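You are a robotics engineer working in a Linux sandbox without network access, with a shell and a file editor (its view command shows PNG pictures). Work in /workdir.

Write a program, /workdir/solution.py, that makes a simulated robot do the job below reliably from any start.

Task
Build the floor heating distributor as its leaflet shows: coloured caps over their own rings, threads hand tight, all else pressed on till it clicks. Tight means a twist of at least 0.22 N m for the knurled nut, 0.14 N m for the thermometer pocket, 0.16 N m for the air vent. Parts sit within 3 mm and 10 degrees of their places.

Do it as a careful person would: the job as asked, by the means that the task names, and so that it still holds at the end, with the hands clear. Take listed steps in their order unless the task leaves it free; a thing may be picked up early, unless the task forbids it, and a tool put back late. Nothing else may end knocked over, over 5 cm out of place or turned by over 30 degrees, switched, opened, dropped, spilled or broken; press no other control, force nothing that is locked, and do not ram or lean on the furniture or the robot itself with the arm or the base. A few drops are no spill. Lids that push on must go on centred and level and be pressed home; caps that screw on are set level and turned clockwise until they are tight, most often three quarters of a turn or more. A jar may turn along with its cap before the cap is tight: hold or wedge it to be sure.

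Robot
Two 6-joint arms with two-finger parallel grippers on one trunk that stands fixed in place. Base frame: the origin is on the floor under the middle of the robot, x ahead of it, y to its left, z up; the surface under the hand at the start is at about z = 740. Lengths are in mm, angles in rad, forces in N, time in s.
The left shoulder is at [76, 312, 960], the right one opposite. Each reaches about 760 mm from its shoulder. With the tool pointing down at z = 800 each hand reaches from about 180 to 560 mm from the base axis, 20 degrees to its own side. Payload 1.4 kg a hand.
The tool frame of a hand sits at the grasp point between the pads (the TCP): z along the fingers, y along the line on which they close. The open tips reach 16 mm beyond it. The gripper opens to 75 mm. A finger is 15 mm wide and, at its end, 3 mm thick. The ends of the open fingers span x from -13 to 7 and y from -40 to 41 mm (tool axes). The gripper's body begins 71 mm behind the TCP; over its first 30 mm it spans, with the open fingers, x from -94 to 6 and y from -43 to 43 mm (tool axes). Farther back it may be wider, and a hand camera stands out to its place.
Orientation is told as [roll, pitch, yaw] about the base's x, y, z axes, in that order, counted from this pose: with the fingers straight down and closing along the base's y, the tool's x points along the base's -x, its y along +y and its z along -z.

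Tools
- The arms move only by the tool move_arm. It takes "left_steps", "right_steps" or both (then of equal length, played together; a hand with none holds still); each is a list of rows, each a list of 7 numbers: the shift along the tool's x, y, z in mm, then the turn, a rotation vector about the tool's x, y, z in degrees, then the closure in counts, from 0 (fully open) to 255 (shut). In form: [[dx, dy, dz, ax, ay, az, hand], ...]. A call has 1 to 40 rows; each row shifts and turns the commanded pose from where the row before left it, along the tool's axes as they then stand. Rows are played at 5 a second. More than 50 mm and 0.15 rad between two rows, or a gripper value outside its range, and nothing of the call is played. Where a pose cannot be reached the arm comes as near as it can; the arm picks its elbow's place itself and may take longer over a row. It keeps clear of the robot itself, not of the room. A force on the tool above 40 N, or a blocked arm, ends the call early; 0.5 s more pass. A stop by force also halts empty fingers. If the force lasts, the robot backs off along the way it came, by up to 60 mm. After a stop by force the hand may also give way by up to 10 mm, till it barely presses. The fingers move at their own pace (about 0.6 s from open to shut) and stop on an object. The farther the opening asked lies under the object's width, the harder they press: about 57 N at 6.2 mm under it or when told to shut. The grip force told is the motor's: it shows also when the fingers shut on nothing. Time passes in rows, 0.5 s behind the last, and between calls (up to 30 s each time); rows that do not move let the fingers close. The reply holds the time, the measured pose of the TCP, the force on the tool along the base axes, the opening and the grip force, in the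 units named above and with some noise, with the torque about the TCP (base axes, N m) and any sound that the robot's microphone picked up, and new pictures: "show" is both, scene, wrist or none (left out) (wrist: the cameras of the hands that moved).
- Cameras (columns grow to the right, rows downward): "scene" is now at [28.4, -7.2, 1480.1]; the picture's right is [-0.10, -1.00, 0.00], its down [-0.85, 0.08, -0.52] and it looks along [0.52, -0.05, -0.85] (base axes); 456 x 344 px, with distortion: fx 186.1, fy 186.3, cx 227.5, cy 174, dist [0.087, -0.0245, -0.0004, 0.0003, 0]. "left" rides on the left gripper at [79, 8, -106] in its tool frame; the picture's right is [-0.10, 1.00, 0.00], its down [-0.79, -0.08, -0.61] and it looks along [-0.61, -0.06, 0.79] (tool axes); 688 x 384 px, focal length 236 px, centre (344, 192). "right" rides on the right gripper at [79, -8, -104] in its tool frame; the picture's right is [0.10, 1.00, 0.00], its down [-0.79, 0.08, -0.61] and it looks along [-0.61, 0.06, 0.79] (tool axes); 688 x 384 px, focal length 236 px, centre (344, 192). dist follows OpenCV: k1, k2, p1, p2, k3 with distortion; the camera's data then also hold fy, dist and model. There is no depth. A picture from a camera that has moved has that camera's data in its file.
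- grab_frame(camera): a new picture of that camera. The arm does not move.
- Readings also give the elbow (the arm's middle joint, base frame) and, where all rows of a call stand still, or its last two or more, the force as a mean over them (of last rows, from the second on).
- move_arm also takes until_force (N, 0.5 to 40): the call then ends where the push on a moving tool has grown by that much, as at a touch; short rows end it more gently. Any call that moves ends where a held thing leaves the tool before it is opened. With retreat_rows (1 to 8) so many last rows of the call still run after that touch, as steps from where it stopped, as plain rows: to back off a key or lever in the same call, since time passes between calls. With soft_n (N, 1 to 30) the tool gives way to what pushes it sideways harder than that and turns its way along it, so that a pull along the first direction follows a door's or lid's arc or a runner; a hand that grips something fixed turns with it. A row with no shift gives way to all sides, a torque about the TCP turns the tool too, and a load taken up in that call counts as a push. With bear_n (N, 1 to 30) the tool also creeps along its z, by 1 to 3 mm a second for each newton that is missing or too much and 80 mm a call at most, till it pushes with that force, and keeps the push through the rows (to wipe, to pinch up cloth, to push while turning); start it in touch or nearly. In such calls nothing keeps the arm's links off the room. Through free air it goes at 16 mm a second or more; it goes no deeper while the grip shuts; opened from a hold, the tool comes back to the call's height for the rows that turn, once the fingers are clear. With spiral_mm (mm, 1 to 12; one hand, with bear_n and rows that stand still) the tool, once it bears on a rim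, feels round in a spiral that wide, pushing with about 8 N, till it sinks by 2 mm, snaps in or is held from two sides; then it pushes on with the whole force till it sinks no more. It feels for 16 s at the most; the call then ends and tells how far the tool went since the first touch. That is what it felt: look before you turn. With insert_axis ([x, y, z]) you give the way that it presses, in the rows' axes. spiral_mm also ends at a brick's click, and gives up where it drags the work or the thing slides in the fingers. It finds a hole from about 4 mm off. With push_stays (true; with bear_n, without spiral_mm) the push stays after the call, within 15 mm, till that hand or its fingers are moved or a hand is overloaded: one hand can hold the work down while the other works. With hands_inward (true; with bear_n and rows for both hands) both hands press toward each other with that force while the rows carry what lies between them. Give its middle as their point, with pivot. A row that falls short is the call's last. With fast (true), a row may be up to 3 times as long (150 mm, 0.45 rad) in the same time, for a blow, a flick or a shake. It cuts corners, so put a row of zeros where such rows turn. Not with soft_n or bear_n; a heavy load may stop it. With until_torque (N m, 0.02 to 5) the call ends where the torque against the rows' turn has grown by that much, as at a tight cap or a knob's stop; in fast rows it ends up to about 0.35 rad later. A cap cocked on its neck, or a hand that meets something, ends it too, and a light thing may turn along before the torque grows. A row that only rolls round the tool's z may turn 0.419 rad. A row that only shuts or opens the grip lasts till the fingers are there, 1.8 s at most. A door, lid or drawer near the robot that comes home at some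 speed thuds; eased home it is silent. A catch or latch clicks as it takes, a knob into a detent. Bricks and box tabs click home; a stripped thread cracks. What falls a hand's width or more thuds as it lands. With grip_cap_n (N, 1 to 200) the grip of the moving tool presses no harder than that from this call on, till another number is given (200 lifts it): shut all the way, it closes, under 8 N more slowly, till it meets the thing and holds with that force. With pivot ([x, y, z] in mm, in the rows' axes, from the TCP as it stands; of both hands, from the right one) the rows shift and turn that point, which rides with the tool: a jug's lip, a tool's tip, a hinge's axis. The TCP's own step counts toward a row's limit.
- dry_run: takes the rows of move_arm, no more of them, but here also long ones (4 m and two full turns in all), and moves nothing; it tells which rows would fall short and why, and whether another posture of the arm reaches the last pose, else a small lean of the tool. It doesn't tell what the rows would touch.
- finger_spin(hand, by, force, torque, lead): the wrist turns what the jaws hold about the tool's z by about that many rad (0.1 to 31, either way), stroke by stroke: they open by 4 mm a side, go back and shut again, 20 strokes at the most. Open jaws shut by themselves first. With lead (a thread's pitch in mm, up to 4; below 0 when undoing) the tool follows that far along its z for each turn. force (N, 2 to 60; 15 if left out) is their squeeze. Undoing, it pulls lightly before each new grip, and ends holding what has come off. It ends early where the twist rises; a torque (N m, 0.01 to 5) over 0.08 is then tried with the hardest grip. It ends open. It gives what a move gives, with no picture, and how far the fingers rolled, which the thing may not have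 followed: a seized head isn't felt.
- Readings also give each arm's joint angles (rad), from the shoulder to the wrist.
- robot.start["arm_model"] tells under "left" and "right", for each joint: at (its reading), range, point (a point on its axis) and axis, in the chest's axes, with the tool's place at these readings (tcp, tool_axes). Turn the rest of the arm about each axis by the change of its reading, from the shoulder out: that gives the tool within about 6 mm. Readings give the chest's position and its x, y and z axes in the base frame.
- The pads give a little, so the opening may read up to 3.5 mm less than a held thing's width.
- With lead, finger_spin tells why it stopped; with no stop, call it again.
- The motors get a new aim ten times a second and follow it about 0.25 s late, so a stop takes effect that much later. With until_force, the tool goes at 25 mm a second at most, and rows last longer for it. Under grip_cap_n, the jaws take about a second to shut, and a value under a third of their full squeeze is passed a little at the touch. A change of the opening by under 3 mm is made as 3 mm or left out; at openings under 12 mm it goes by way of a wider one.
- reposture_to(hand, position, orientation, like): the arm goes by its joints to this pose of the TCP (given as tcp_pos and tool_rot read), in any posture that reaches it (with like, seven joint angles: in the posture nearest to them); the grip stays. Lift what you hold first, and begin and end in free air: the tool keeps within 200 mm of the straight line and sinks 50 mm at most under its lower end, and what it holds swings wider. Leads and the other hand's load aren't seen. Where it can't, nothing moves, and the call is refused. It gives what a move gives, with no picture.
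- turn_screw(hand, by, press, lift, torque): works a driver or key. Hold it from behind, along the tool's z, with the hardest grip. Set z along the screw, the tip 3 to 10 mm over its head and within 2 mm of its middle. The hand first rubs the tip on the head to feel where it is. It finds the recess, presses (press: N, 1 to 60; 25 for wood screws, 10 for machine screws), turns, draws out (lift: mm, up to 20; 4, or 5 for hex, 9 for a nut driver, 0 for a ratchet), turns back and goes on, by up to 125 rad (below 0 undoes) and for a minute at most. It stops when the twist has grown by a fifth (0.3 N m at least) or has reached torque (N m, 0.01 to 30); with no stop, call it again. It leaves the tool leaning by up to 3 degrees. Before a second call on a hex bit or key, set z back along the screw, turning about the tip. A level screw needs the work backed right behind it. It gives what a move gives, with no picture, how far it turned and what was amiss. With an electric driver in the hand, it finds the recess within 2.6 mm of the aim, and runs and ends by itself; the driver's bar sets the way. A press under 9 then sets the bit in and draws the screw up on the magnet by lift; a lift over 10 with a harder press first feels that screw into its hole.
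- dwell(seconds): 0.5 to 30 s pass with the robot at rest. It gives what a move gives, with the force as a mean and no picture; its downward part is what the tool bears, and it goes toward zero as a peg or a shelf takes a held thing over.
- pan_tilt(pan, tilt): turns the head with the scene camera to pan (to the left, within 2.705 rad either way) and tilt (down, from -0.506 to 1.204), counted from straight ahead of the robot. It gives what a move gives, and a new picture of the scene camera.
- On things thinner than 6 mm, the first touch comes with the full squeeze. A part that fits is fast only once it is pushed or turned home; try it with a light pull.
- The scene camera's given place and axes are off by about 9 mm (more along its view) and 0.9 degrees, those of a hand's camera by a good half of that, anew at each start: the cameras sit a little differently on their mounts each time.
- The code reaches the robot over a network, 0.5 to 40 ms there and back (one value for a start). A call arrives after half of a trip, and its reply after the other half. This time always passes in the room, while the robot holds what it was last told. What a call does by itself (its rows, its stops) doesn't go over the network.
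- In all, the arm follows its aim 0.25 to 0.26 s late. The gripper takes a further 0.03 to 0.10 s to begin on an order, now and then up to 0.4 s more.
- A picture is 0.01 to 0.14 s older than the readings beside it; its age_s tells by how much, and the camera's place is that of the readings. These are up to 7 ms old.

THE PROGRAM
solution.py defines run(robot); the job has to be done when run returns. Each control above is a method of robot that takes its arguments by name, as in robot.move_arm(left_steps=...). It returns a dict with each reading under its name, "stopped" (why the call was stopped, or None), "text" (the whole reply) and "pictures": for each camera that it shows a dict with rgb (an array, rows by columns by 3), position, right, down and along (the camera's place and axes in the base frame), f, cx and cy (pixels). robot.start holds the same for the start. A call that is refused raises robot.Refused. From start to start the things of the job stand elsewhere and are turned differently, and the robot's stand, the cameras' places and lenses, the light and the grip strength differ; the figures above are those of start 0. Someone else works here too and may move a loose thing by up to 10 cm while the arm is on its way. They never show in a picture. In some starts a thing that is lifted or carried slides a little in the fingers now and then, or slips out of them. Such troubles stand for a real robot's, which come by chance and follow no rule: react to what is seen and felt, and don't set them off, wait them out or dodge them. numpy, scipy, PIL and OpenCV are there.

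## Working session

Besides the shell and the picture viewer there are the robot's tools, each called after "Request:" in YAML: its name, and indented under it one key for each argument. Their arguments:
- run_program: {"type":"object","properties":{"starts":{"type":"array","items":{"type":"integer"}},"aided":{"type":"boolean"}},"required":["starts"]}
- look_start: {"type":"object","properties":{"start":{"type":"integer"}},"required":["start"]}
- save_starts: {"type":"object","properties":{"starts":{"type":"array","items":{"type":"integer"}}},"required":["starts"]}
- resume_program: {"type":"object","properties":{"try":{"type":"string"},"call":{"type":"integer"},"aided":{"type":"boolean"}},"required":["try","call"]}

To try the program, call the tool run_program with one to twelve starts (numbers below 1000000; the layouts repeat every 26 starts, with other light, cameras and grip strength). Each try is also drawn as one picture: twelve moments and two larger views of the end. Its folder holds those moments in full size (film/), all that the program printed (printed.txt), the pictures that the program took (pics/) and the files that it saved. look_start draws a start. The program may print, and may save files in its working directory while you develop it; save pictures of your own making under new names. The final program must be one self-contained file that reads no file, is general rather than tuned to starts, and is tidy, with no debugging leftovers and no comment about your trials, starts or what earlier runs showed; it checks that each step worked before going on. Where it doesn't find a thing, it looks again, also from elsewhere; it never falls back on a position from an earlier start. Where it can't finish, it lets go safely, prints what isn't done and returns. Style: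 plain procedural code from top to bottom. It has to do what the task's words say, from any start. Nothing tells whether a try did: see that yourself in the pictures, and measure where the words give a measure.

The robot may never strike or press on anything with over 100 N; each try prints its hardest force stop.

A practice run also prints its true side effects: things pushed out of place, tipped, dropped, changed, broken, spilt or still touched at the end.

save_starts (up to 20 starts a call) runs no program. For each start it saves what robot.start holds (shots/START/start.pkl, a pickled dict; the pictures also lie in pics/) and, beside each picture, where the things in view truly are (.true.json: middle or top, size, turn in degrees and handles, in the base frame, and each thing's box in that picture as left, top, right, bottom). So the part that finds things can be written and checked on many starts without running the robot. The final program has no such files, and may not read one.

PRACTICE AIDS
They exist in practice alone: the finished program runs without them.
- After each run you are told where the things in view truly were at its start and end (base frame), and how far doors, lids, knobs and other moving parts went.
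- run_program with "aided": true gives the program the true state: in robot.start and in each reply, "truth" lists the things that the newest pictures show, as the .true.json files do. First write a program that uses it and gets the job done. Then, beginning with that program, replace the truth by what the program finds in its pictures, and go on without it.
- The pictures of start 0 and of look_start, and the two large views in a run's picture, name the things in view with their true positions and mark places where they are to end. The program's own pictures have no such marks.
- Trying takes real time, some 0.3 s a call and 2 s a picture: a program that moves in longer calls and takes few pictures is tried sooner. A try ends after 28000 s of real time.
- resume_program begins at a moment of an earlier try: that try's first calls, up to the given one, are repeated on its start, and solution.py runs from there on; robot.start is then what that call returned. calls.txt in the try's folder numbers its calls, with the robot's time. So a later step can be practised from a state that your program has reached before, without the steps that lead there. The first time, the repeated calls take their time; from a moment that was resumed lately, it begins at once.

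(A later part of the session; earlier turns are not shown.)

```bash
cd /workdir; cat src/a_head.py src/b_models.py
```

```text
"""Builds the floor heating distributor of the leaflet with both arms.

Everything is worked out in the distributor's frame: the origin lies on the board under the middle
of the bar, x points away from the robot, y to its left and z up.  Lengths are in mm, angles in rad.
A pose is a 4 x 4 matrix; a part's own z runs from its lower end to its upper end.
"""
from functools import partial
from itertools import product
from types import SimpleNamespace as Record

import cv2
import numpy as np

DEG = np.pi / 180
EX, EY, EZ = np.eye(3)


# ---------------------------------------------------------------------------------------- geometry

def spin(vector):
    return cv2.Rodrigues(np.asarray(vector, float))[0]


def spin_of(R):
    axis = np.array([R[2, 1] - R[1, 2], R[0, 2] - R[2, 0], R[1, 0] - R[0, 1]]) / 2
    sine, cosine = np.linalg.norm(axis), (np.trace(R[:3, :3]) - 1) / 2
    if cosine < -0.99:
        return cv2.Rodrigues(np.ascontiguousarray(R[:3, :3]))[0].ravel()
    return axis * np.arctan2(sine, cosine) / max(sine, 1e-12)


def frame(place=(0, 0, 0), turn=(0, 0, 0)):
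    T = np.eye(4)
    T[:3, :3] = turn if np.ndim(turn) == 2 else spin(turn)
    T[:3, 3] = place
    return T


def inverse(T):
    return frame(-T[:3, :3].T @ T[:3, 3], T[:3, :3].T)


def carry(T, points):
    return np.asarray(points, float) @ T[:3, :3].T + T[:3, 3]


def nudge(x):
    return frame(x[:3], x[3:6])


def change(A, B):
    """The shift and turn from pose A to pose B, in A's axes."""
    D = inverse(A) @ B
    return np.r_[D[:3, 3], spin_of(D)]


def unit(v):
    v = np.asarray(v, float)
    return v / (np.linalg.norm(v, axis=-1, keepdims=True) + 1e-12)


def length(v):
    return np.linalg.norm(v, axis=-1)


def angle(a, b):
    return np.arccos(np.clip(unit(a) @ unit(b), -1, 1))


def shifted(T, by):
    return frame(by) @ T


def turned(T, about, turn):
    return frame(about, turn) @ frame(-np.asarray(about, float)) @ T


def raised(T, by):
    return shifted(T, (0, 0, by))


# ------------------------------------------------------------------- solids made of convex pieces

def lathe(stuff, profile, T=np.eye(4), sides=20):
    """A turned body from its (radius, height) profile; with few sides, a prism over these flats."""
    a = (np.arange(sides) + 0.5) * 2 * np.pi / sides
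    grow = 1.006 if sides > 8 else 1 / np.cos(np.pi / sides)
    rings = [carry(T, np.c_[grow * r * np.cos(a), grow * r * np.sin(a), np.full(sides, h)]) for r, h in profile]
    return [(stuff, rings[k], rings[k + 1]) for k in range(len(rings) - 1) if profile[k + 1][1] > profile[k][1]]


def block(stuff, x0, x1, y0, y1, z0, z1, T=np.eye(4)):
    low, high = (carry(T, [[x0, y0, z], [x1, y0, z], [x1, y1, z], [x0, y1, z]]) for z in (z0, z1))
    return [(stuff, low, high)]


def bore(radius, T):
    """The mouth of a hole that opens along the z of T."""
    return lathe('bore', [(radius, -0.05), (radius, 0.05)], T)


def moved(pieces, T):
    return [(stuff, carry(T, low), carry(T, high)) for stuff, low, high in pieces]


def solid(pieces):
    """Faces, edges and bounding balls of a list of (stuff, lower ring, upper ring)."""
    planes, balls, ends, faces, stuffs = [], [], [], [], []
    for stuff, low, high in pieces:
        n = len(low)
        nxt = np.roll(np.arange(n), -1)
        middle = (low.mean(0) + high.mean(0)) / 2
        normals = unit(np.vstack([np.cross(low[nxt] + high[nxt] - low - high, high + high[nxt] - low - low[nxt])]
                                 + [np.cross(ring - ring.mean(0), ring[nxt] - ring.mean(0)).sum(0)
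                                    for ring in (high, low)]))
        at = np.vstack([low, high[0], low[0]])
        normals *= np.sign(((at - middle) * normals).sum(1))[:, None]
        planes.append(np.c_[normals, (normals * at).sum(1)])
        balls.append([*middle, length(np.vstack([low, high]) - middle).max()])
        side, top, bottom = normals[:n], np.tile(normals[n], (n, 1)), np.tile(normals[n + 1], (n, 1))
        edges = [(high, high[nxt], top, side), (low, low[nxt], bottom, side), (low[nxt], high[nxt], side, side[nxt])]
        for a, b, one, other in edges[:1] if stuff == 'bore' else edges:
            ends.append(np.stack([a, b], 1))
            faces.append(np.stack([one, other], 1))
            stuffs += [stuff] * n
    faces = np.vstack(faces)
    return Record(pieces=pieces, planes=planes, balls=np.array(balls), ends=np.vstack(ends), faces=faces,
                  stuff=np.array(stuffs), sharp=(faces[:, 0] * faces[:, 1]).sum(1) < 0.75)


def hidden(shape, points, eye, slack=0.25):
    """Which of the points the shape hides from the eye."""
    out = np.zeros(len(points), bool)
    rays, centres = eye - points, shape.balls[:, :3]
    square = (rays * rays).sum(1)[:, None] + 1e-9
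    ahead = rays @ centres.T - (rays * points).sum(1)[:, None]
    t = np.clip(ahead / square, 0, 1)
    apart = (points * points).sum(1)[:, None] - 2 * points @ centres.T + (centres * centres).sum(1)
    near = apart - 2 * t * ahead + t * t * square < (shape.balls[:, 3] + 1) ** 2
    for k in np.flatnonzero(near.any(0)):
        i, planes = np.flatnonzero(near[:, k] & ~out), shape.planes[k]
        rate = rays[i] @ planes[:, :3].T + 1e-9
        t = (planes[:, 3] - slack - points[i] @ planes[:, :3].T) / rate
        out[i[np.where(rate < 0, t, 0).max(1) < np.where(rate > 0, t, 1).min(1)]] = True
    return out


# ------------------------------------------------------------------------ the things of this job

TABLE = -9.0
BOARD = (-160.0, 168.0, -424.0, 474.0)
BENCH = (-420.0, 150.0, -595.0, 625.0)  # the free part of the table
BAR_TOP, SEAT_TOP = 55.4, 69.7
COLOURS = ('red', 'yellow', 'green', 'blue')
SEATS = (93.0, 31.0, -31.0, -93.0)
POCKET_Y, VENT_Y, SPINDLE_Y = 155.0, -155.0, 218.0
# The wooden holders: x, y, half width, height, bore radius, offset of the bores.
HOLDERS = {'insert': (-100, 405, 46.8, 26, 8.4, 30), 'pocket': (-70, 300, 18.6, 30, 6.4, 0),
           'dial': (-130, 230, 15.4, 33, 3.4, 0), 'vent': (-65, -245, 18.5, 13.5, 6.1, 0)}


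def distributor():
    pieces = block('steel', -20, 20, -185, 185, 16.2, BAR_TOP)
    for colour, y in zip(COLOURS, SEATS):
        pieces += lathe('brass', [(11.9, BAR_TOP), (11.9, SEAT_TOP)], frame((0, y, 0)))
        pieces += bore(7.3, frame((0, y, SEAT_TOP)))
        outlet = frame((0, y, 31.3), -90 * DEG * EY)
        pieces += lathe('brass', [(8.3, 20), (8.3, 33)], outlet, 6) + lathe(colour, [(9.3, 33), (9.3, 51.3)], outlet)
        pieces += lathe('brass', [(6.1, 51.3), (6.1, 69.8)], outlet)
    pieces += bore(5.9, frame((0, POCKET_Y, BAR_TOP))) + bore(5.9, frame((0, VENT_Y, BAR_TOP)))
    pipe, neck = frame((0, 0, 35.7), -90 * DEG * EX), frame((0, SPINDLE_Y, 0))
    pieces += lathe('brass', [(15.4, 185), (15.4, 241.2)], pipe) + lathe('brass', [(15.1, 241.2), (15.1, 252.7)], pipe, 6)
    return pieces + lathe('brass', [(8.6, 35.7), (8.6, 59.4)], neck) + block('steel', -3.4, 3.4, -3.4, 3.4, 59.4, 69.2, neck)


def holes(name):
    """Where the holder for this kind of part has its bores."""
    x, y, *_, offset = HOLDERS[name]
    return sorted({(x + a * offset, y + b * offset) for a in (1, -1) for b in (1, -1)})


def board():
    pieces = block('board', *BOARD, TABLE, 0)
    for name, (x, y, half, height, radius, _) in HOLDERS.items():
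        pieces += block('wood', x - half, x + half, y - half, y + half, 0, height)
        for hole in holes(name):
            pieces += bore(radius, frame((*hole, height)))
    return pieces


FIXTURE = solid(distributor() + board())

# A finger's sections along the tool's z: z, x of the edge near the camera, x of the far edge, thickness.
FINGER = np.array([[13, 7.0, -6.7, 1.4], [4, 7.0, -15.0, 3.3], [-5, 6.9, -21.5, 4.8], [-18, 8.7, -29.7, 6.1],
                   [-30, 8.4, -37.5, 11.6], [-50, 9.0, -53.0, 19.3]])
OPEN = 75.0


def gripper(width):
    """The gripper's pieces in the tool's axes, at this opening."""
    sections = [(-72, 9, -62, 26), (-56, 9, -57, 24), *FINGER[::-1], (16, 3, -4, 1.2)]
    pieces = block('black', -94, 8, -52, 52, -101, -68)
    for side in (1, -1):
        rings = [np.array([[near, 0, z], [near, thick, z], [far, thick, z], [far, 0, z]]) for z, near, far, thick in sections]
        rings = [(ring + width / 2 * EY) * (1, side, 1) for ring in rings]
        pieces += [('black', low, high) for low, high in zip(rings, rings[1:])]
    return pieces


def new_kind(name, pieces, rests):
    """rests: the tilts of its axis, in degrees, in which it can lie still."""
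    corners = np.vstack([np.vstack(piece[1:]) for piece in pieces])
    return Record(name=name, shape=solid(pieces), stuff=pieces[0][0], corners=corners, height=round(corners[:, 2].max()),
                  reach=length(corners - (0, 0, corners[:, 2].max() / 2)).max(), rests=rests, holds=None)


FLIPPED = frame(turn=np.pi * EX)
KINDS = {kind.name: kind for kind in [
    new_kind('insert', lathe('brass', [(6.6, 0), (7.3, 1.2), (7.3, 24), (11.3, 24), (11.3, 27), (6.6, 27), (6.6, 45.8)])
             + lathe('steel', [(3.8, 45.8), (3.8, 60)]), (0, 81, 103)),
    new_kind('nut', lathe('steel', [(17, 0), (17, 18)]) + bore(7.3, frame((0, 0, 18))) + bore(12.4, FLIPPED), (0, 90, 180)),
    *[new_kind(colour, lathe(colour, [(18, 0), (18, 19.8), (14.6, 23)]) + bore(4.2, FLIPPED), (0, 90, 180)) for colour in COLOURS],
    new_kind('pocket', lathe('brass', [(4.8, 0), (5.6, 1.2), (5.6, 28)]) + lathe('brass', [(11.65, 28), (11.65, 42)], sides=6)
             + bore(3.2, frame((0, 0, 42))), (0, 75, 90, 180)),
    new_kind('dial', lathe('steel', [(2.7, 0), (2.7, 31), (20.7, 31), (20.7, 43.7)]), (0, 60, 90, 180)),
    new_kind('vent', lathe('brass', [(5.25, 0), (5.25, 9), (7.2, 9), (15.8, 17.7), (15.8, 53.7), (3.65, 53.7), (3.65, 66)]), (0, 90)),
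    new_kind('tip', lathe('black', [(8, 0), (8, 13.6), (4.7, 15.3)]) + bore(4, FLIPPED), (0, 90, 180)),
    new_kind('handle', block('orange', -8.8, 8.8, -8.8, 8.8, 0, 15.5) + block('orange', -2.9, 2.9, 9.4, 29.7, 3.8, 24)
             + block('orange', -2.9, 2.9, -29.7, -9.4, 3.8, 24) + lathe('bore', [(4.1, -0.05), (4.1, 0.05)], FLIPPED, 4),
             (0, 90, 123, 180)),
]}


def new_seat(name, y, home, loose, mouth, clear=None, twist=0):
    """Heights of the part's lower end: at home, how much higher it stops unfastened, where it has to find its way in,
    and where it is clear of the seat; twist is what makes its thread tight."""
    return Record(kind=KINDS[name], pose=frame((0, y, home)), loose=loose, mouth=mouth, clear=clear or mouth, twist=twist,
                  clicks=name != 'insert' and not twist, part=None, done=False, fast=False, presses=0, turned=0)


def leaflet():
    """The seats, in the order in which they are filled."""
    return [*[new_seat('insert', y, 45.7, 0, SEAT_TOP) for y in SEATS],
            *[new_seat('nut', y, 60, 4.5, 78.5, 105.7, twist=0.22) for y in SEATS],
            *[new_seat(colour, y, 92.5, 1, 105.7) for colour, y in zip(COLOURS, SEATS)],
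            new_seat('pocket', POCKET_Y, 27.4, 4.5, BAR_TOP, twist=0.14), new_seat('vent', VENT_Y, 45.3, 4.5, BAR_TOP, twist=0.16),
            new_seat('dial', POCKET_Y, 38.4, 1, 69.4), new_seat('tip', VENT_Y, 101, 1, 111.3),
            new_seat('handle', SPINDLE_Y, 59.4, 1, 69.2)]


def ground(points):
    """The height of the board or the table under the points."""
    x, y = points[..., 0], points[..., 1]
    return np.where((x > BOARD[0]) & (x < BOARD[1]) & (y > BOARD[2]) & (y < BOARD[3]), 0.0, TABLE)


def middle(kind, pose):
    return carry(pose, (0, 0, kind.height / 2))


def grounded(kind, pose):
    """The pose, raised or lowered till the part touches what is under it."""
    corners, (x, y, _) = carry(pose, kind.corners), middle(kind, pose)
    return raised(pose, ((BAR_TOP if abs(x) < 20 and abs(y) < 185 else ground(corners)) - corners[:, 2]).max())


def resting(kind, place, yaw, tilt):
    """The pose of a part that rests with its middle over the place and its top tilted toward the yaw."""
    return grounded(kind, frame((*place[:2], 0), spin(yaw * EZ) @ spin(tilt * EY)) @ frame((0, 0, -kind.height / 2)))
```

```bash
cd /workdir; cat src/e_find.py src/h_survey.py
```

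```text
# --------------------------------------------------------------------------------- finding the parts

# Hue and its tolerance in degrees, and the least saturation, from logarithms of the colours' ratios.
TINTS = {'red': (8, 18, 0.3), 'orange': (48, 15, 0.34), 'brass': (73, 14, 0.27), 'yellow': (82, 11, 0.5),
         'green': (135, 24, 0.22), 'blue': (235, 25, 0.22)}
BOARD_TINT = np.float32([-0.1, 0, -0.03])
SURE, LIKELY = 0.72, 0.42  # how well a part has to match the pictures


def log_colours(rgb):
    return np.log(cv2.GaussianBlur(rgb.astype(np.float32), (0, 0), 0.6) + 8)


def grey_of(view, earlier):
    """The colour that a grey as bright as the board has in this view."""
    points = np.mgrid[-150:150:20, -410:470:20, 1:2].reshape(3, -1).T.astype(float)
    points = points[in_sight(view, carry(inverse(view.camera), points))]
    points = points[~hidden(FIXTURE, points, view.camera[:3, 3])]
    colours = log_colours(view.rgb)
    if len(points) < 50:
        return earlier - earlier[1] + np.median(colours[~view.masked][:, 1])
    return np.median(sample(colours, project(view, carry(inverse(view.camera), points)))[0], 0) - BOARD_TINT


def tints(view, stuffs):
    """How much each pixel looks like each stuff."""
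    def ramp(x, width):
        return np.clip(0.5 + x / width, 0, 1)

    r, g, b = cv2.split(log_colours(view.rgb) - view.grey)
    saturation, hue = cv2.cartToPolar(r - g, g - b, angleInDegrees=True)
    maps = {stuff: ramp(spread - abs((hue - own + 180) % 360 - 180), 8) * ramp(saturation - least, 0.12)
            for stuff, (own, spread, least) in TINTS.items() if stuff in stuffs}
    if 'orange' in stuffs:  # in the shade it is more saturated than wood, in glare it turns yellow
        glaring = (view.rgb[..., 0] > 249) * ramp(30 - abs(hue - 66), 8) * ramp(saturation - 0.36, 0.12)
        maps['orange'] = np.maximum(maps['orange'] * ramp(saturation + 0.4 * r - 0.3, 0.12), glaring)
    maps['steel'] = ramp(0.075 - saturation, 0.06) * ramp(g + 1.1, 0.4)
    maps['black'] = ramp(-g - 0.65, 0.6) * ramp(0.2 - saturation, 0.1)
    return maps


def patch(view, point, radius, stuff, coarsest=0.0):
    """The piece of a view around a point, with pixels at least so many mm wide there."""
    ahead = carry(inverse(view.camera), point)
    per_mm = view.focal[0] / max(ahead[2], 60)
    half = radius * per_mm * length(ahead) / max(ahead[2], 60) + 8
    size = np.array(view.masked.shape[::-1])
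    (u0, v0), (u1, v1) = (np.clip(project(view, ahead) + sign * half, 16 * (sign > 0), size - 16 * (sign < 0)).astype(int)
                          for sign in (-1, 1))
    full = np.array([u1 - u0, v1 - v0])
    size = np.ceil(full / max(1, coarsest * per_mm)).astype(int)
    rgb, masked = (cv2.resize(image[v0:v1, u0:u1], size, interpolation=cv2.INTER_AREA)
                   for image in (view.rgb, view.masked * np.uint8(255)))
    piece = Record(rgb=rgb, masked=masked > 0, focal=view.focal * size / full, dist=None, slopes=slopes_of(rgb),
                   centre=(view.centre - (u0, v0) + 0.5) * size / full - 0.5, camera=view.camera, grey=view.grey)
    piece.tint, piece.others, piece.light = tints(piece, [stuff])[stuff], [], log_colours(rgb).max(2)
    return piece


def best_views(views, point, count=3):
    """The views that show the point best: from near, with little in the way."""
    around = point + 12 * np.array([EX, -EX, EY, -EY, EZ])
    ranked = []
    for view in views:
        shown = in_sight(view, carry(inverse(view.camera), around)) & ~hidden(FIXTURE, around, view.camera[:3, 3])
        if shown.sum() >= 3:
            ranked.append((length(view.camera[:3, 3] - point) * (6 - shown.sum()) ** 0.7, len(ranked), view))
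    return [view for *_, view in sorted(ranked)[:count]]


def patches_at(job, views, point, radius, stuff, but=None):
    """Pieces of the views around a point, each with the things that may hide what lies there."""
    near = [part for part in job.parts if part.pose is not None and part is not but and length(part.pose[:3, 3] - point) < 200]
    things = [(FIXTURE, frame(-1.5 * EZ))] + [(part.kind.shape, part.pose) for part in near]
    pieces = [patch(view, point, radius, stuff) for view in views]
    for piece in pieces:
        piece.others = [(shape, inverse(piece.camera) @ pose) for shape, pose in things]
    return pieces


def in_the_open(piece, points):
    """Which points, given in the camera's axes, are in sight with nothing before them."""
    ok = in_sight(piece, points)
    for shape, pose in piece.others:
        ok &= ~hidden(shape, carry(inverse(pose), points), inverse(pose)[:3, 3], -0.3)
    return ok


def bores_shown(piece, kind, T):
    """How well the bores that face the camera show as dark holes: from -1 to 1, and 0 if none faces it."""
    for stuff, low, high in kind.shape.pieces:
        low, high = carry(T, low), carry(T, high)
        centre = high.mean(0)
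        if stuff == 'bore' and angle(high[0] - low[0], -centre) < 72 * DEG and in_the_open(piece, centre[None])[0]:
            hole, rim = (np.median(sample(piece.light, project(piece, high + step * unit(high - centre))))
                         for step in (-2.2, 2.2))
            return np.clip(5 * (rim - hole - (0.55 if kind.stuff == 'black' else 0.2)), -1, 1)
    return 0


def part_outline(piece, T, kind, spacing):
    """The part's outline, whose rim is what lies against the background; black stuff shows no other edges."""
    o = outline(piece, T, kind.shape, piece.others, spacing)
    beyond = 2000 * np.c_[(o.uv + o.normal - piece.centre) / piece.focal, np.ones(len(o.uv))]
    rim = o.rim & ~hidden(kind.shape, carry(inverse(T), beyond), inverse(T)[:3, 3], 0)
    k = rim | (o.stuff != 'black')
    return Record(points=o.points[k], uv=o.uv[k], normal=o.normal[k], rim=rim[k], own=(rim & (o.stuff == kind.stuff))[k], shown=o.shown)


def match(pieces, kind, pose):
    """How well the part in this pose explains the edges and colours."""
    marks, weights, bores, shown = [], [], [], 0
    for piece in pieces:
        T = inverse(piece.camera) @ pose
        o = part_outline(piece, T, kind, 1.5)
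        if o.own.sum() >= 12:
            offset, strength = crossings(piece, o.uv, o.normal, 2.5)
            edges = np.average((strength * np.exp(-0.5 * (offset / 1.1) ** 2)).max(1), weights=0.3 + o.rim)
            inside, outside = (sample(piece.tint, o.uv[o.own] + step * o.normal[o.own]).mean() for step in (-2, 2.5))
            marks.append(edges + 0.4 * (inside - outside))
            weights.append(o.own.sum())
            bores.append(bores_shown(piece, kind, T))
            shown += o.shown
    if not marks:
        return 0.0
    return (np.average(marks, weights=weights) + 0.14 * sum(bores) / max(np.count_nonzero(bores), 1)) * min(1, shown / 0.45)


def refine(pieces, kind, pose, spread, axes=np.eye(3)):
    """The pose drawn onto the edges; spread tells how far it may shift along these axes and turn about them."""
    at = frame(middle(kind, pose), axes)
    edges = partial(part_outline, kind=kind, spacing=1.8)
    sights = [(piece, inverse(piece.camera) @ at, inverse(at) @ pose, edges) for piece in pieces]
    return at @ nudge(settle(sights, spread, (2.5, 1.5, 1, 0.8))[0]) @ inverse(at) @ pose


def fit_part(pieces, kind, pose):
    """The match and pose of a part near this pose: as it rests there, or leaning if that is clearly better."""
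    flat = refine(pieces, kind, pose, (5, 5, 0.3, 0.01, 0.01, 0.2))
    leant = refine(pieces, kind, flat, (3, 3, 2, 0.15, 0.15, 0.15))
    marks, lean = [match(pieces, kind, T) for T in (flat, leant)], angle(flat[:3, 2], leant[:3, 2])
    gaps = [(corners[:, 2] - ground(corners)).min() for corners in (carry(T, kind.corners) for T in (flat, leant))]
    gain = marks[1] - marks[0] - 0.03 - 0.1 * lean - 0.04 * max(gaps[1] - max(gaps[0], 0) - 1.5, 0)
    return (marks[0] + gain, leant) if gain > 0 and lean > 5 * DEG else (marks[0], flat)


def rest_poses(kind, place):
    """The poses in which a part of this kind may lie about the place: level, tipped over the board's edge, or in a holder."""
    level = []
    for tilt in kind.rests:
        period = 360 if 0 < tilt < 180 else {'pocket': 60, 'handle': 180}.get(kind.name, 1)
        level += [resting(kind, place, yaw * DEG, tilt * DEG) for yaw in range(0, period, 15)]
    poses = list(level)
    for away, pose in product((EX, -EX, EY, -EY), level):
        if ground(place - 22 * away) > ground(place + 22 * away):
            lean = 24 * DEG if abs(pose[2, 2]) > 0.9 else 15 * DEG
            poses.append(grounded(kind, turned(pose, middle(kind, pose), lean * np.cross(EZ, away))))
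    if kind.name in HOLDERS:
        poses += [frame((*hole, 2.5)) for name in HOLDERS for hole in holes(name) if length(hole - place[:2]) < 25]
    return poses


def turned_over(pose, other):
    return angle(pose[:3, 2], other[:3, 2]) > 0.7


def identify(job, views, kinds, place, but=None, doubt=0):
    """For each of the kinds, the best match and pose of such a part near the place.

    The part named as but hides nothing, and a pose that is turned over from its own loses doubt of its match."""
    views = best_views(views, place)
    if not views:
        return []
    radius = max(kind.reach for kind in kinds) + 22
    shifts = np.mgrid[-14:15:2, -14:15:2, 0:1].reshape(3, -1).T
    coarse = [patch(view, place, radius, kinds[0].stuff, 1.2) for view in views]
    for piece in coarse:
        piece.edges = edge_maps(piece)
        ahead = carry(inverse(piece.camera), place + np.vstack([np.zeros(3), shifts]))
        piece.shifts = project(piece, ahead[1:]) - project(piece, ahead[0])
    fine, found = patches_at(job, views, place, radius, kinds[0].stuff, but), []
    for kind in kinds:
        tried = []
        for pose in rest_poses(kind, place):
            score = np.zeros(len(shifts))
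            for piece in coarse:
                o = part_outline(piece, inverse(piece.camera) @ pose, kind, 3)
                if o.own.sum() >= 5:
                    uv = o.uv + piece.shifts[:, None]
                    u, v = np.clip(uv.round().astype(int), 0, np.array(piece.masked.shape[::-1]) - 1).T
                    inside, outside = (sample(piece.tint, uv[:, o.own] + step * o.normal[o.own]).mean(1)
                                       for step in (-2, 2.5))
                    score += 2 * piece.edges[directions(o.normal)[:, None], v, u].mean(0) + 0.5 * (inside - outside)
            tried.append((score.max() / len(coarse), shifted(pose, shifts[score.argmax()])))
        tried.sort(key=lambda item: -item[0])
        picks = []
        for score, pose in tried:
            if len(picks) < 3 and score > max(0.12, 0.7 * tried[0][0]) and all(
                    angle(pose[:3, 2], other[:3, 2]) > 0.3 or kind.name == 'handle' for other in picks):
                picks.append(pose)
        fits = [(mark - (doubt and doubt * turned_over(pose, but.pose)), pose, kind)
                for mark, pose in (fit_part(fine, kind, pose) for pose in picks)
                if not hidden(FIXTURE, carry(pose, [0.8 * kind.height * EZ]), 2000 * EZ)[0]]
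        found += sorted(fits, key=lambda fit: fit[0] + 0.05 * (kind.height < 24 and fit[1][2, 2] > 0.8))[-1:]
    return found


def coloured_spots(job, views, stuffs):
    """For each stuff, the places on the bench over which the views agree that there is some of it, the surest first."""
    x, y = np.mgrid[BENCH[0]:BENCH[1]:4, BENCH[2]:BENCH[3]:4]
    points = np.stack([x, y, x * 0], -1)
    floor = np.where((abs(x) < 20) & (abs(y) < 185), BAR_TOP, ground(points))
    layers = np.vstack([points + (floor + height)[..., None] * EZ for height in (12, 40)[:1 + ('steel' in stuffs)]])
    votes, voters = {stuff: 0 for stuff in stuffs}, 0
    known = distributor() + [piece for piece in board() if piece[0] == 'bore']
    known += [piece for part in job.parts if part.pose is not None for piece in moved(part.kind.shape.pieces, part.pose)]
    for view in views:
        to_camera = inverse(view.camera)
        free = (~view.masked & ~cover(view, known, to_camera, 2)).astype(np.float32)
        ahead = carry(to_camera, layers).astype(np.float32)
        uv, maps = project(view, ahead), tints(view, stuffs)
        weight = np.clip(sample(free, uv), 0, 1) * (ahead[..., 2] > 40) * (300 / (length(ahead) + 100)) ** 2
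        weight *= 0.15 if view.grey[1] > np.log(235) else 1  # glare
        voters = voters + weight
        for stuff in stuffs:
            votes[stuff] = votes[stuff] + weight * sample(maps[stuff], uv)
    spots = {}
    for stuff in stuffs:
        share = cv2.GaussianBlur(votes[stuff] / (voters + 0.08), (0, 0), {'black': 1, 'orange': 2.8}.get(stuff, 1.5))
        share = (share * ((layers[..., 0] < 20) | (abs(layers[..., 1]) > 230)))[:len(layers if stuff == 'steel' else x)]
        peaks = np.argwhere((share == cv2.dilate(share, np.ones((9, 9), np.uint8))) & (share > 0.15))
        spots[stuff] = [layers[i, j] + 5 * EZ for i, j in sorted(peaks, key=lambda ij: -share[tuple(ij)])[:20]]
    return spots


def overlapping(kind, pose, other):
    """Whether a part in this pose would lie where the other one is."""
    axes = [carry(T, np.outer(np.linspace(0.15, 0.85, 5) * k.height, EZ)) for k, T in ((kind, pose), (other.kind, other.pose))]
    return length(axes[0][:, None] - axes[1]).min() < 12


def take_found(job, found, least):
    """Gives the best of the found poses to parts whose places are not known."""
    for mark, pose, kind in sorted(found, key=lambda item: -item[0]):
        part = next((part for part in missing(job) if part.kind is kind), None)
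        if part and mark > least and not any(other.pose is not None and overlapping(kind, pose, other) for other in job.parts):
            part.pose = pose
            part.mark = mark  #DBG


def missing(job):
    return [part for part in job.parts if part.pose is None and part.arm is None]


def find_parts(job, views, least=LIKELY):
    """Looks in the views for all parts whose places are not known: by their colours, a nut also by its dark hole."""
    for cues in ({stuff: stuff for stuff in (*TINTS, 'steel')}, {'steel': 'black'}, {'black': 'black'}):
        cues = {stuff: cue for stuff, cue in cues.items() if any(part.kind.stuff == stuff for part in missing(job))}
        spots, found = coloured_spots(job, views, list(cues.values())) if cues else {}, []
        for stuff, cue in cues.items():
            for place in spots[cue]:
                kinds = {part.kind.name: part.kind for part in missing(job) if part.kind.stuff == stuff}
                if kinds and not any(part.pose is not None and length((middle(part.kind, part.pose) - place)[:2])
                                     < 0.7 * part.kind.reach for part in job.parts):
                    doubt = 0.06 * sum(length((place - spot)[:2]) < 25 for spot in job.empty_spots)
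                    found += [(mark - doubt, *rest) for mark, *rest in identify(job, views, list(kinds.values()), place)]
                    take_found(job, found, SURE)
        take_found(job, found, least)
        job.found = getattr(job, 'found', []) + found  #DBG


# --------------------------------------------------------------------------------- looking around

HEAD_VIEWS = ((0, 1.0), (-0.2, 0.8), (0.2, 0.9), (0, 0.8))  # pan and tilt
# Views in the robot's base frame, for the left arm: x, y, z, heading and tilt in degrees.
SURVEY = ((450, 140, 1000, -22, 25), (450, 60, 940, -35, 15), (330, 70, 980, -15, 0), (330, 260, 980, 0, 0),
          (330, 450, 980, 10, 0), (450, 450, 980, 5, 22), (480, 300, 970, -5, 22))
# Views close to the distributor, in its frame: x, y, z, heading beyond the straight one, tilt and roll.
CLOSE_VIEWS = ((-130, 150, 200, -30, 42, 0), (-90, 100, 150, 0, 52, 0), (-150, 60, 170, 32, 45, 0), (-170, 120, 190, 0, 30, 25))
# From where a place is searched: heading beyond the straight one, and how steeply the camera looks down.
SEARCH_VIEWS = ((0, 70), (40, 55), (-40, 55), (0, 88), (0, 45), (25, 35), (-25, 35), (0, 25))


def swing_home(job, arm):
    """Parks an arm that is high above the table, with no knowledge of what stands there."""
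    sweep(job, arm, posture(arm, *PARK))
    arm.parked = True


def survey(job, arm):
    """Looks over this arm's half of the table and at the distributor, which also calibrates the arm."""
    shots = []
    for place in SURVEY:
        sweep(job, arm, posture(arm, *place))
        shots.append(shoot(job, arm))
    if not arm.sightings:
        fit_mount(arm, [shot[0] for shot in shots])
    views = [hand_view(arm, *shot) for shot in shots]
    for k in (0, 1, 6, 5, 2, 3, 4):
        locate_camera(job, arm, views[k])
        views[k].slopes = None
    for x, y, z, heading, tilt, roll in CLOSE_VIEWS if arm.agreed >= 3 else ():
        place = np.array([x, y * arm.side, z], float)
        poses = [leaning(at, heading_to(arm, at) + heading * arm.side * DEG, tilt * DEG) @ frame(turn=roll * DEG * EZ)
                 for at in place - np.outer(np.arange(0, 200, 15), np.r_[unit(place[:2] - shoulder_of(arm)[:2]), 0])]
        for T in [T for T in poses if room(arm, T) > 0.08][:1]:
            sweep(job, arm, motor_joints(arm, T)[0])
            views.append(look(job, arm))
    arm.local = np.eye(4)
    views = [place_view(job, arm, view) for view in views]
    if arm.agreed >= 5:
        park(job, arm)
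    else:
        swing_home(job, arm)
    return views


def get_to_know(job):
    """Finds the distributor, calibrates both arms on it and finds the loose parts."""
    views = []
    for arm in job.arms:
        swing_home(job, arm)
    for arm in job.arms:
        stand = None
        for pan, tilt in HEAD_VIEWS:
            stand = find_stand(job.robot.pan_tilt(pan=pan, tilt=tilt)['pictures']['scene'], stand)
            arm.stand, arm.errors, arm.sightings, arm.agreed = stand, np.zeros(24), [], 0
            seen = survey(job, arm)
            dbg(job, 'survey', arm=arm.name, agreed=arm.agreed, fits=[round(float(getattr(v, 'fit', 0)), 2) for v in seen], stand=inverse(arm.stand))  #DBG
            if arm.agreed >= 5:
                break
        else:
            raise Trouble('the distributor is not found')
        views += seen
    find_parts(job, views)
    return views


def inspect(job, place, count):
    """Views of the place from several sides."""
    heights, offers = np.maximum(height_map(job), 66), []
    for arm in job.arms:
        poses = []
        for heading, steepness in SEARCH_VIEWS:
            T = leaning((0, 0, 0), heading_to(arm, place) + heading * DEG, (64 - steepness) * DEG)
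            T = shifted(T, place - carry(T @ arm.mount, (0, -55, 255)))
            T = raised(T, max(0, 20 - headroom(heights, T[None], OPEN, OPEN)[1][0]))
            poses += [T] if leeway(arm, T[None])[0] > 0.03 else []
        offers.append((-min(len(poses), count), length(place - shoulder_of(arm)), arm, poses[:count]))
    *_, arm, poses = min(offers, key=lambda offer: offer[:2])
    views = []
    for T in poses:
        reach(job, arm, T, OPEN)
        views.append(look(job, arm))
    return views


def search(job, last, views=()):
    """Looks for the parts whose places are not known: around where one was last, then all over the table."""
    grid = [np.array([x, y, 10.0]) for x in (-300, -110) for y in range(-475, 500, 190)]
    views = list(views)
    for n, place in enumerate([last, *sorted(grid, key=lambda place: length(place - last))]):
        if not missing(job):
            return
        new = inspect(job, place, 2 if n else 3)
        views += new
        if new:
            find_in_seats(job, new)
            find_parts(job, new, LIKELY + (0.15 if n else 0.08))
        dbg(job, 'search', place=place, views=len(new), missing=[part.kind.name for part in missing(job)])  #DBG
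    job.searches += 1
    if missing(job) and views:  # one part may have been taken for another
        for part in job.parts:
            part.pose = part.pose if part.seat or part.known else None
        find_parts(job, views)


def seen_at(job, views, kind, pose, spread, but=None):
    """The match and the pose of a part that is about in this pose."""
    place = middle(kind, pose)
    pieces = patches_at(job, best_views(views, place) or views, place, kind.reach + 15, kind.stuff, but)
    pose = refine(pieces, kind, pose, spread)
    return match(pieces, kind, pose), pose


def brass_covered(job, views, seat):
    """Whether the brass that bears a nut or the dial is out of sight, as under that part: from -1 to 1, and 0 if the views can't tell."""
    centre, brass = np.r_[seat.pose[:2, 3], SEAT_TOP - 1.2], []
    for piece in patches_at(job, views, centre, 15, 'brass', seat.part):
        toward = np.r_[unit((piece.camera[:3, 3] - centre)[:2]), 0]
        ring = carry(inverse(piece.camera), [centre + 10 * spin(turn * EZ) @ toward for turn in np.linspace(-0.8, 0.8, 9)])
        brass += list(sample(piece.tint, project(piece, ring))[0, in_the_open(piece, ring - 7 * unit(ring))])
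    return 1 - 2 * np.mean(brass) if len(brass) > 4 else 0


def seen_in_seat(job, views, seat, rises, spread):
    """The best match and pose of a part in the seat, about so much above its place.

    A steel part stands out little from the bar, so it is also known by what it covers."""
    fits = [seen_at(job, views, seat.kind, raised(seat.pose, by), spread, seat.part) for by in rises]
    mark, pose = max(fits, key=lambda fit: fit[0])
    return mark + (0.18 * brass_covered(job, views, seat) if seat.kind.stuff == 'steel' else 0), pose


def find_in_seats(job, views):
    """Looks whether the part that is due has fallen onto its seat."""
    seat = next(seat for seat in job.seats if not seat.done)
    for part in [part for part in missing(job) if part.kind is seat.kind and seat.part is None][:1]:
        rises = np.linspace(seat.loose, seat.mouth - seat.pose[2, 3], 4)
        mark, pose = seen_in_seat(job, views, seat, rises, (1, 1, 3, 0.05, 0.05, 0.05))
        if mark > LIKELY + 0.15:
            part.pose = pose
            if pose[2, 3] < seat.pose[2, 3] + seat.loose + 2:
                part.seat, seat.part = seat, part


def lose(job, part, place):
    """Notes that the part is not where it was thought to be."""
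    if part.arm:
        part.arm.part = None
    if part.seat:
        part.seat.part, part.seat.done = None, False
    part.pose, part.arm, part.seat, part.known = None, None, None, False
    job.lost_at, job.clicked = np.r_[place[:2], 10], False


def not_there(job, part):
    job.empty_spots.append(middle(part.kind, part.pose))
    lose(job, part, job.empty_spots[-1])
    return Trouble('the part is not where it was')


def see_again(job, arm, part):
    """Looks at a lying part from near and corrects its pose, and from more sides where it is in doubt which end is up."""
    kind, view, place = part.kind, look(job, arm), middle(part.kind, part.pose)
    mark, pose = seen_at(job, [view], kind, part.pose, (2, 2, 0.6, 0.01, 0.01, 0.15), part)
    sunk = pose[2, 3] - part.pose[2, 3]
    own = mark  #DBG
    doubt = 0.12 if part.known else 0.02 if angle(view.camera[:3, 3] - place, EZ) < 68 * DEG else 0.08
    for other_mark, other, _ in identify(job, [view], [kind], place, part, doubt):
        if other_mark > mark + 0.06:
            mark, pose, sunk = other_mark, other, 0
    dbg(job, 'see_again', kind=kind.name, own=own, mark=mark, was=part.pose, pose=pose, sunk=sunk)  #DBG
    if kind.height < 24 and mark > LIKELY - 0.07 and (turned_over(pose, part.pose) or kind.stuff == 'black' and not part.known):
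        for mark, pose, _ in identify(job, inspect(job, place, 3), [kind], place, part, 0.04 * part.known):
            sunk = 0
        dbg(job, 'see_again', kind=kind.name, own=-1.0, mark=mark, was=part.pose, pose=pose, sunk=sunk)  #DBG
        part.known = True
    if mark < LIKELY - 0.07:
        raise not_there(job, part)
    part.pose = raised(pose, -sunk)
    arm.local = arm.local @ frame(-sunk * tool_pose(arm)[2, :3])


def apart(kind, A, B):
    """By how many mm and rad two poses of a part differ, its own turn aside."""
    return length(middle(kind, A) - middle(kind, B)), angle(A[:3, 2], B[:3, 2])


def see_hold(arm, view, spins=(0,)):
    """Corrects how the part sits in the fingers; tells whether it has slid.

    The picture tells little along the line of sight, so there the part stays where it was grasped, unless it has sagged."""
    kind, before = arm.part.kind, arm.hold
    own = Record(**{**vars(view), 'camera': camera_mount(arm), 'masked': np.zeros_like(view.masked)})
    pieces = [patch(own, middle(kind, before), kind.reach + 25, kind.stuff)]
    pieces[0].others = [(solid(gripper(arm.width + 1.2)), inverse(own.camera))]
    sight, down = (spin(np.arctan2(way[0], way[2]) * EY) for way in (middle(kind, before) - own.camera[:3, 3], -tool_pose(arm)[2]))
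    twist = 0.05 if kind.name == 'handle' else 0.015
    starts = [(arm.grasped @ frame(turn=a * DEG * EZ), False) for a in spins] + [(T, True) for T in arm.sagged]
    fits = [(refine(pieces, kind, T, (1.5, 0.6, 0.5, twist, 0.015, twist), sight), T, sagged) for T, sagged in starts]
    mark, arm.hold, start, sagged = max(((match(pieces, kind, fit[0]) - 0.03 * fit[2], *fit) for fit in fits), key=lambda fit: fit[0])
    arm.grasped = arm.grasped if sagged else start
    starts = [turned(shifted(arm.hold, down @ (x, 0, z)), PADS[0][0], turn * EY)
              for x, z, turn in product((0, -5, 5), (0, -4, 5, 10), (0, -0.25, 0.25))]
    starts.sort(key=lambda T: -match(pieces, kind, T))
    fits = [refine(pieces, kind, T, (1.5, 0.8, 4, 0.04, 0.15, 0.04), down) for T in [arm.hold, before, *starts[:2]]]
    doubts = [0.04 + min(np.dot(apart(kind, T, arm.hold), (0.015, 0.6)), 0.16) for T in fits]
    loose_mark, loose = max(((match(pieces, kind, T) - doubt, T) for T, doubt in zip(fits, doubts)), key=lambda fit: fit[0])
    if loose_mark > max(mark, LIKELY - 0.1):
        arm.hold, arm.sagged = loose, [loose]
    shift, turn = apart(kind, arm.hold, before)
    dbg(None, 'see_hold', kind=kind.name, mark=mark, loose=loose_mark, before=before, hold=arm.hold, slid=shift > 3 or turn > 6 * DEG, pose=held_pose(arm))  #DBG
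    return shift > 3 or turn > 6 * DEG
```

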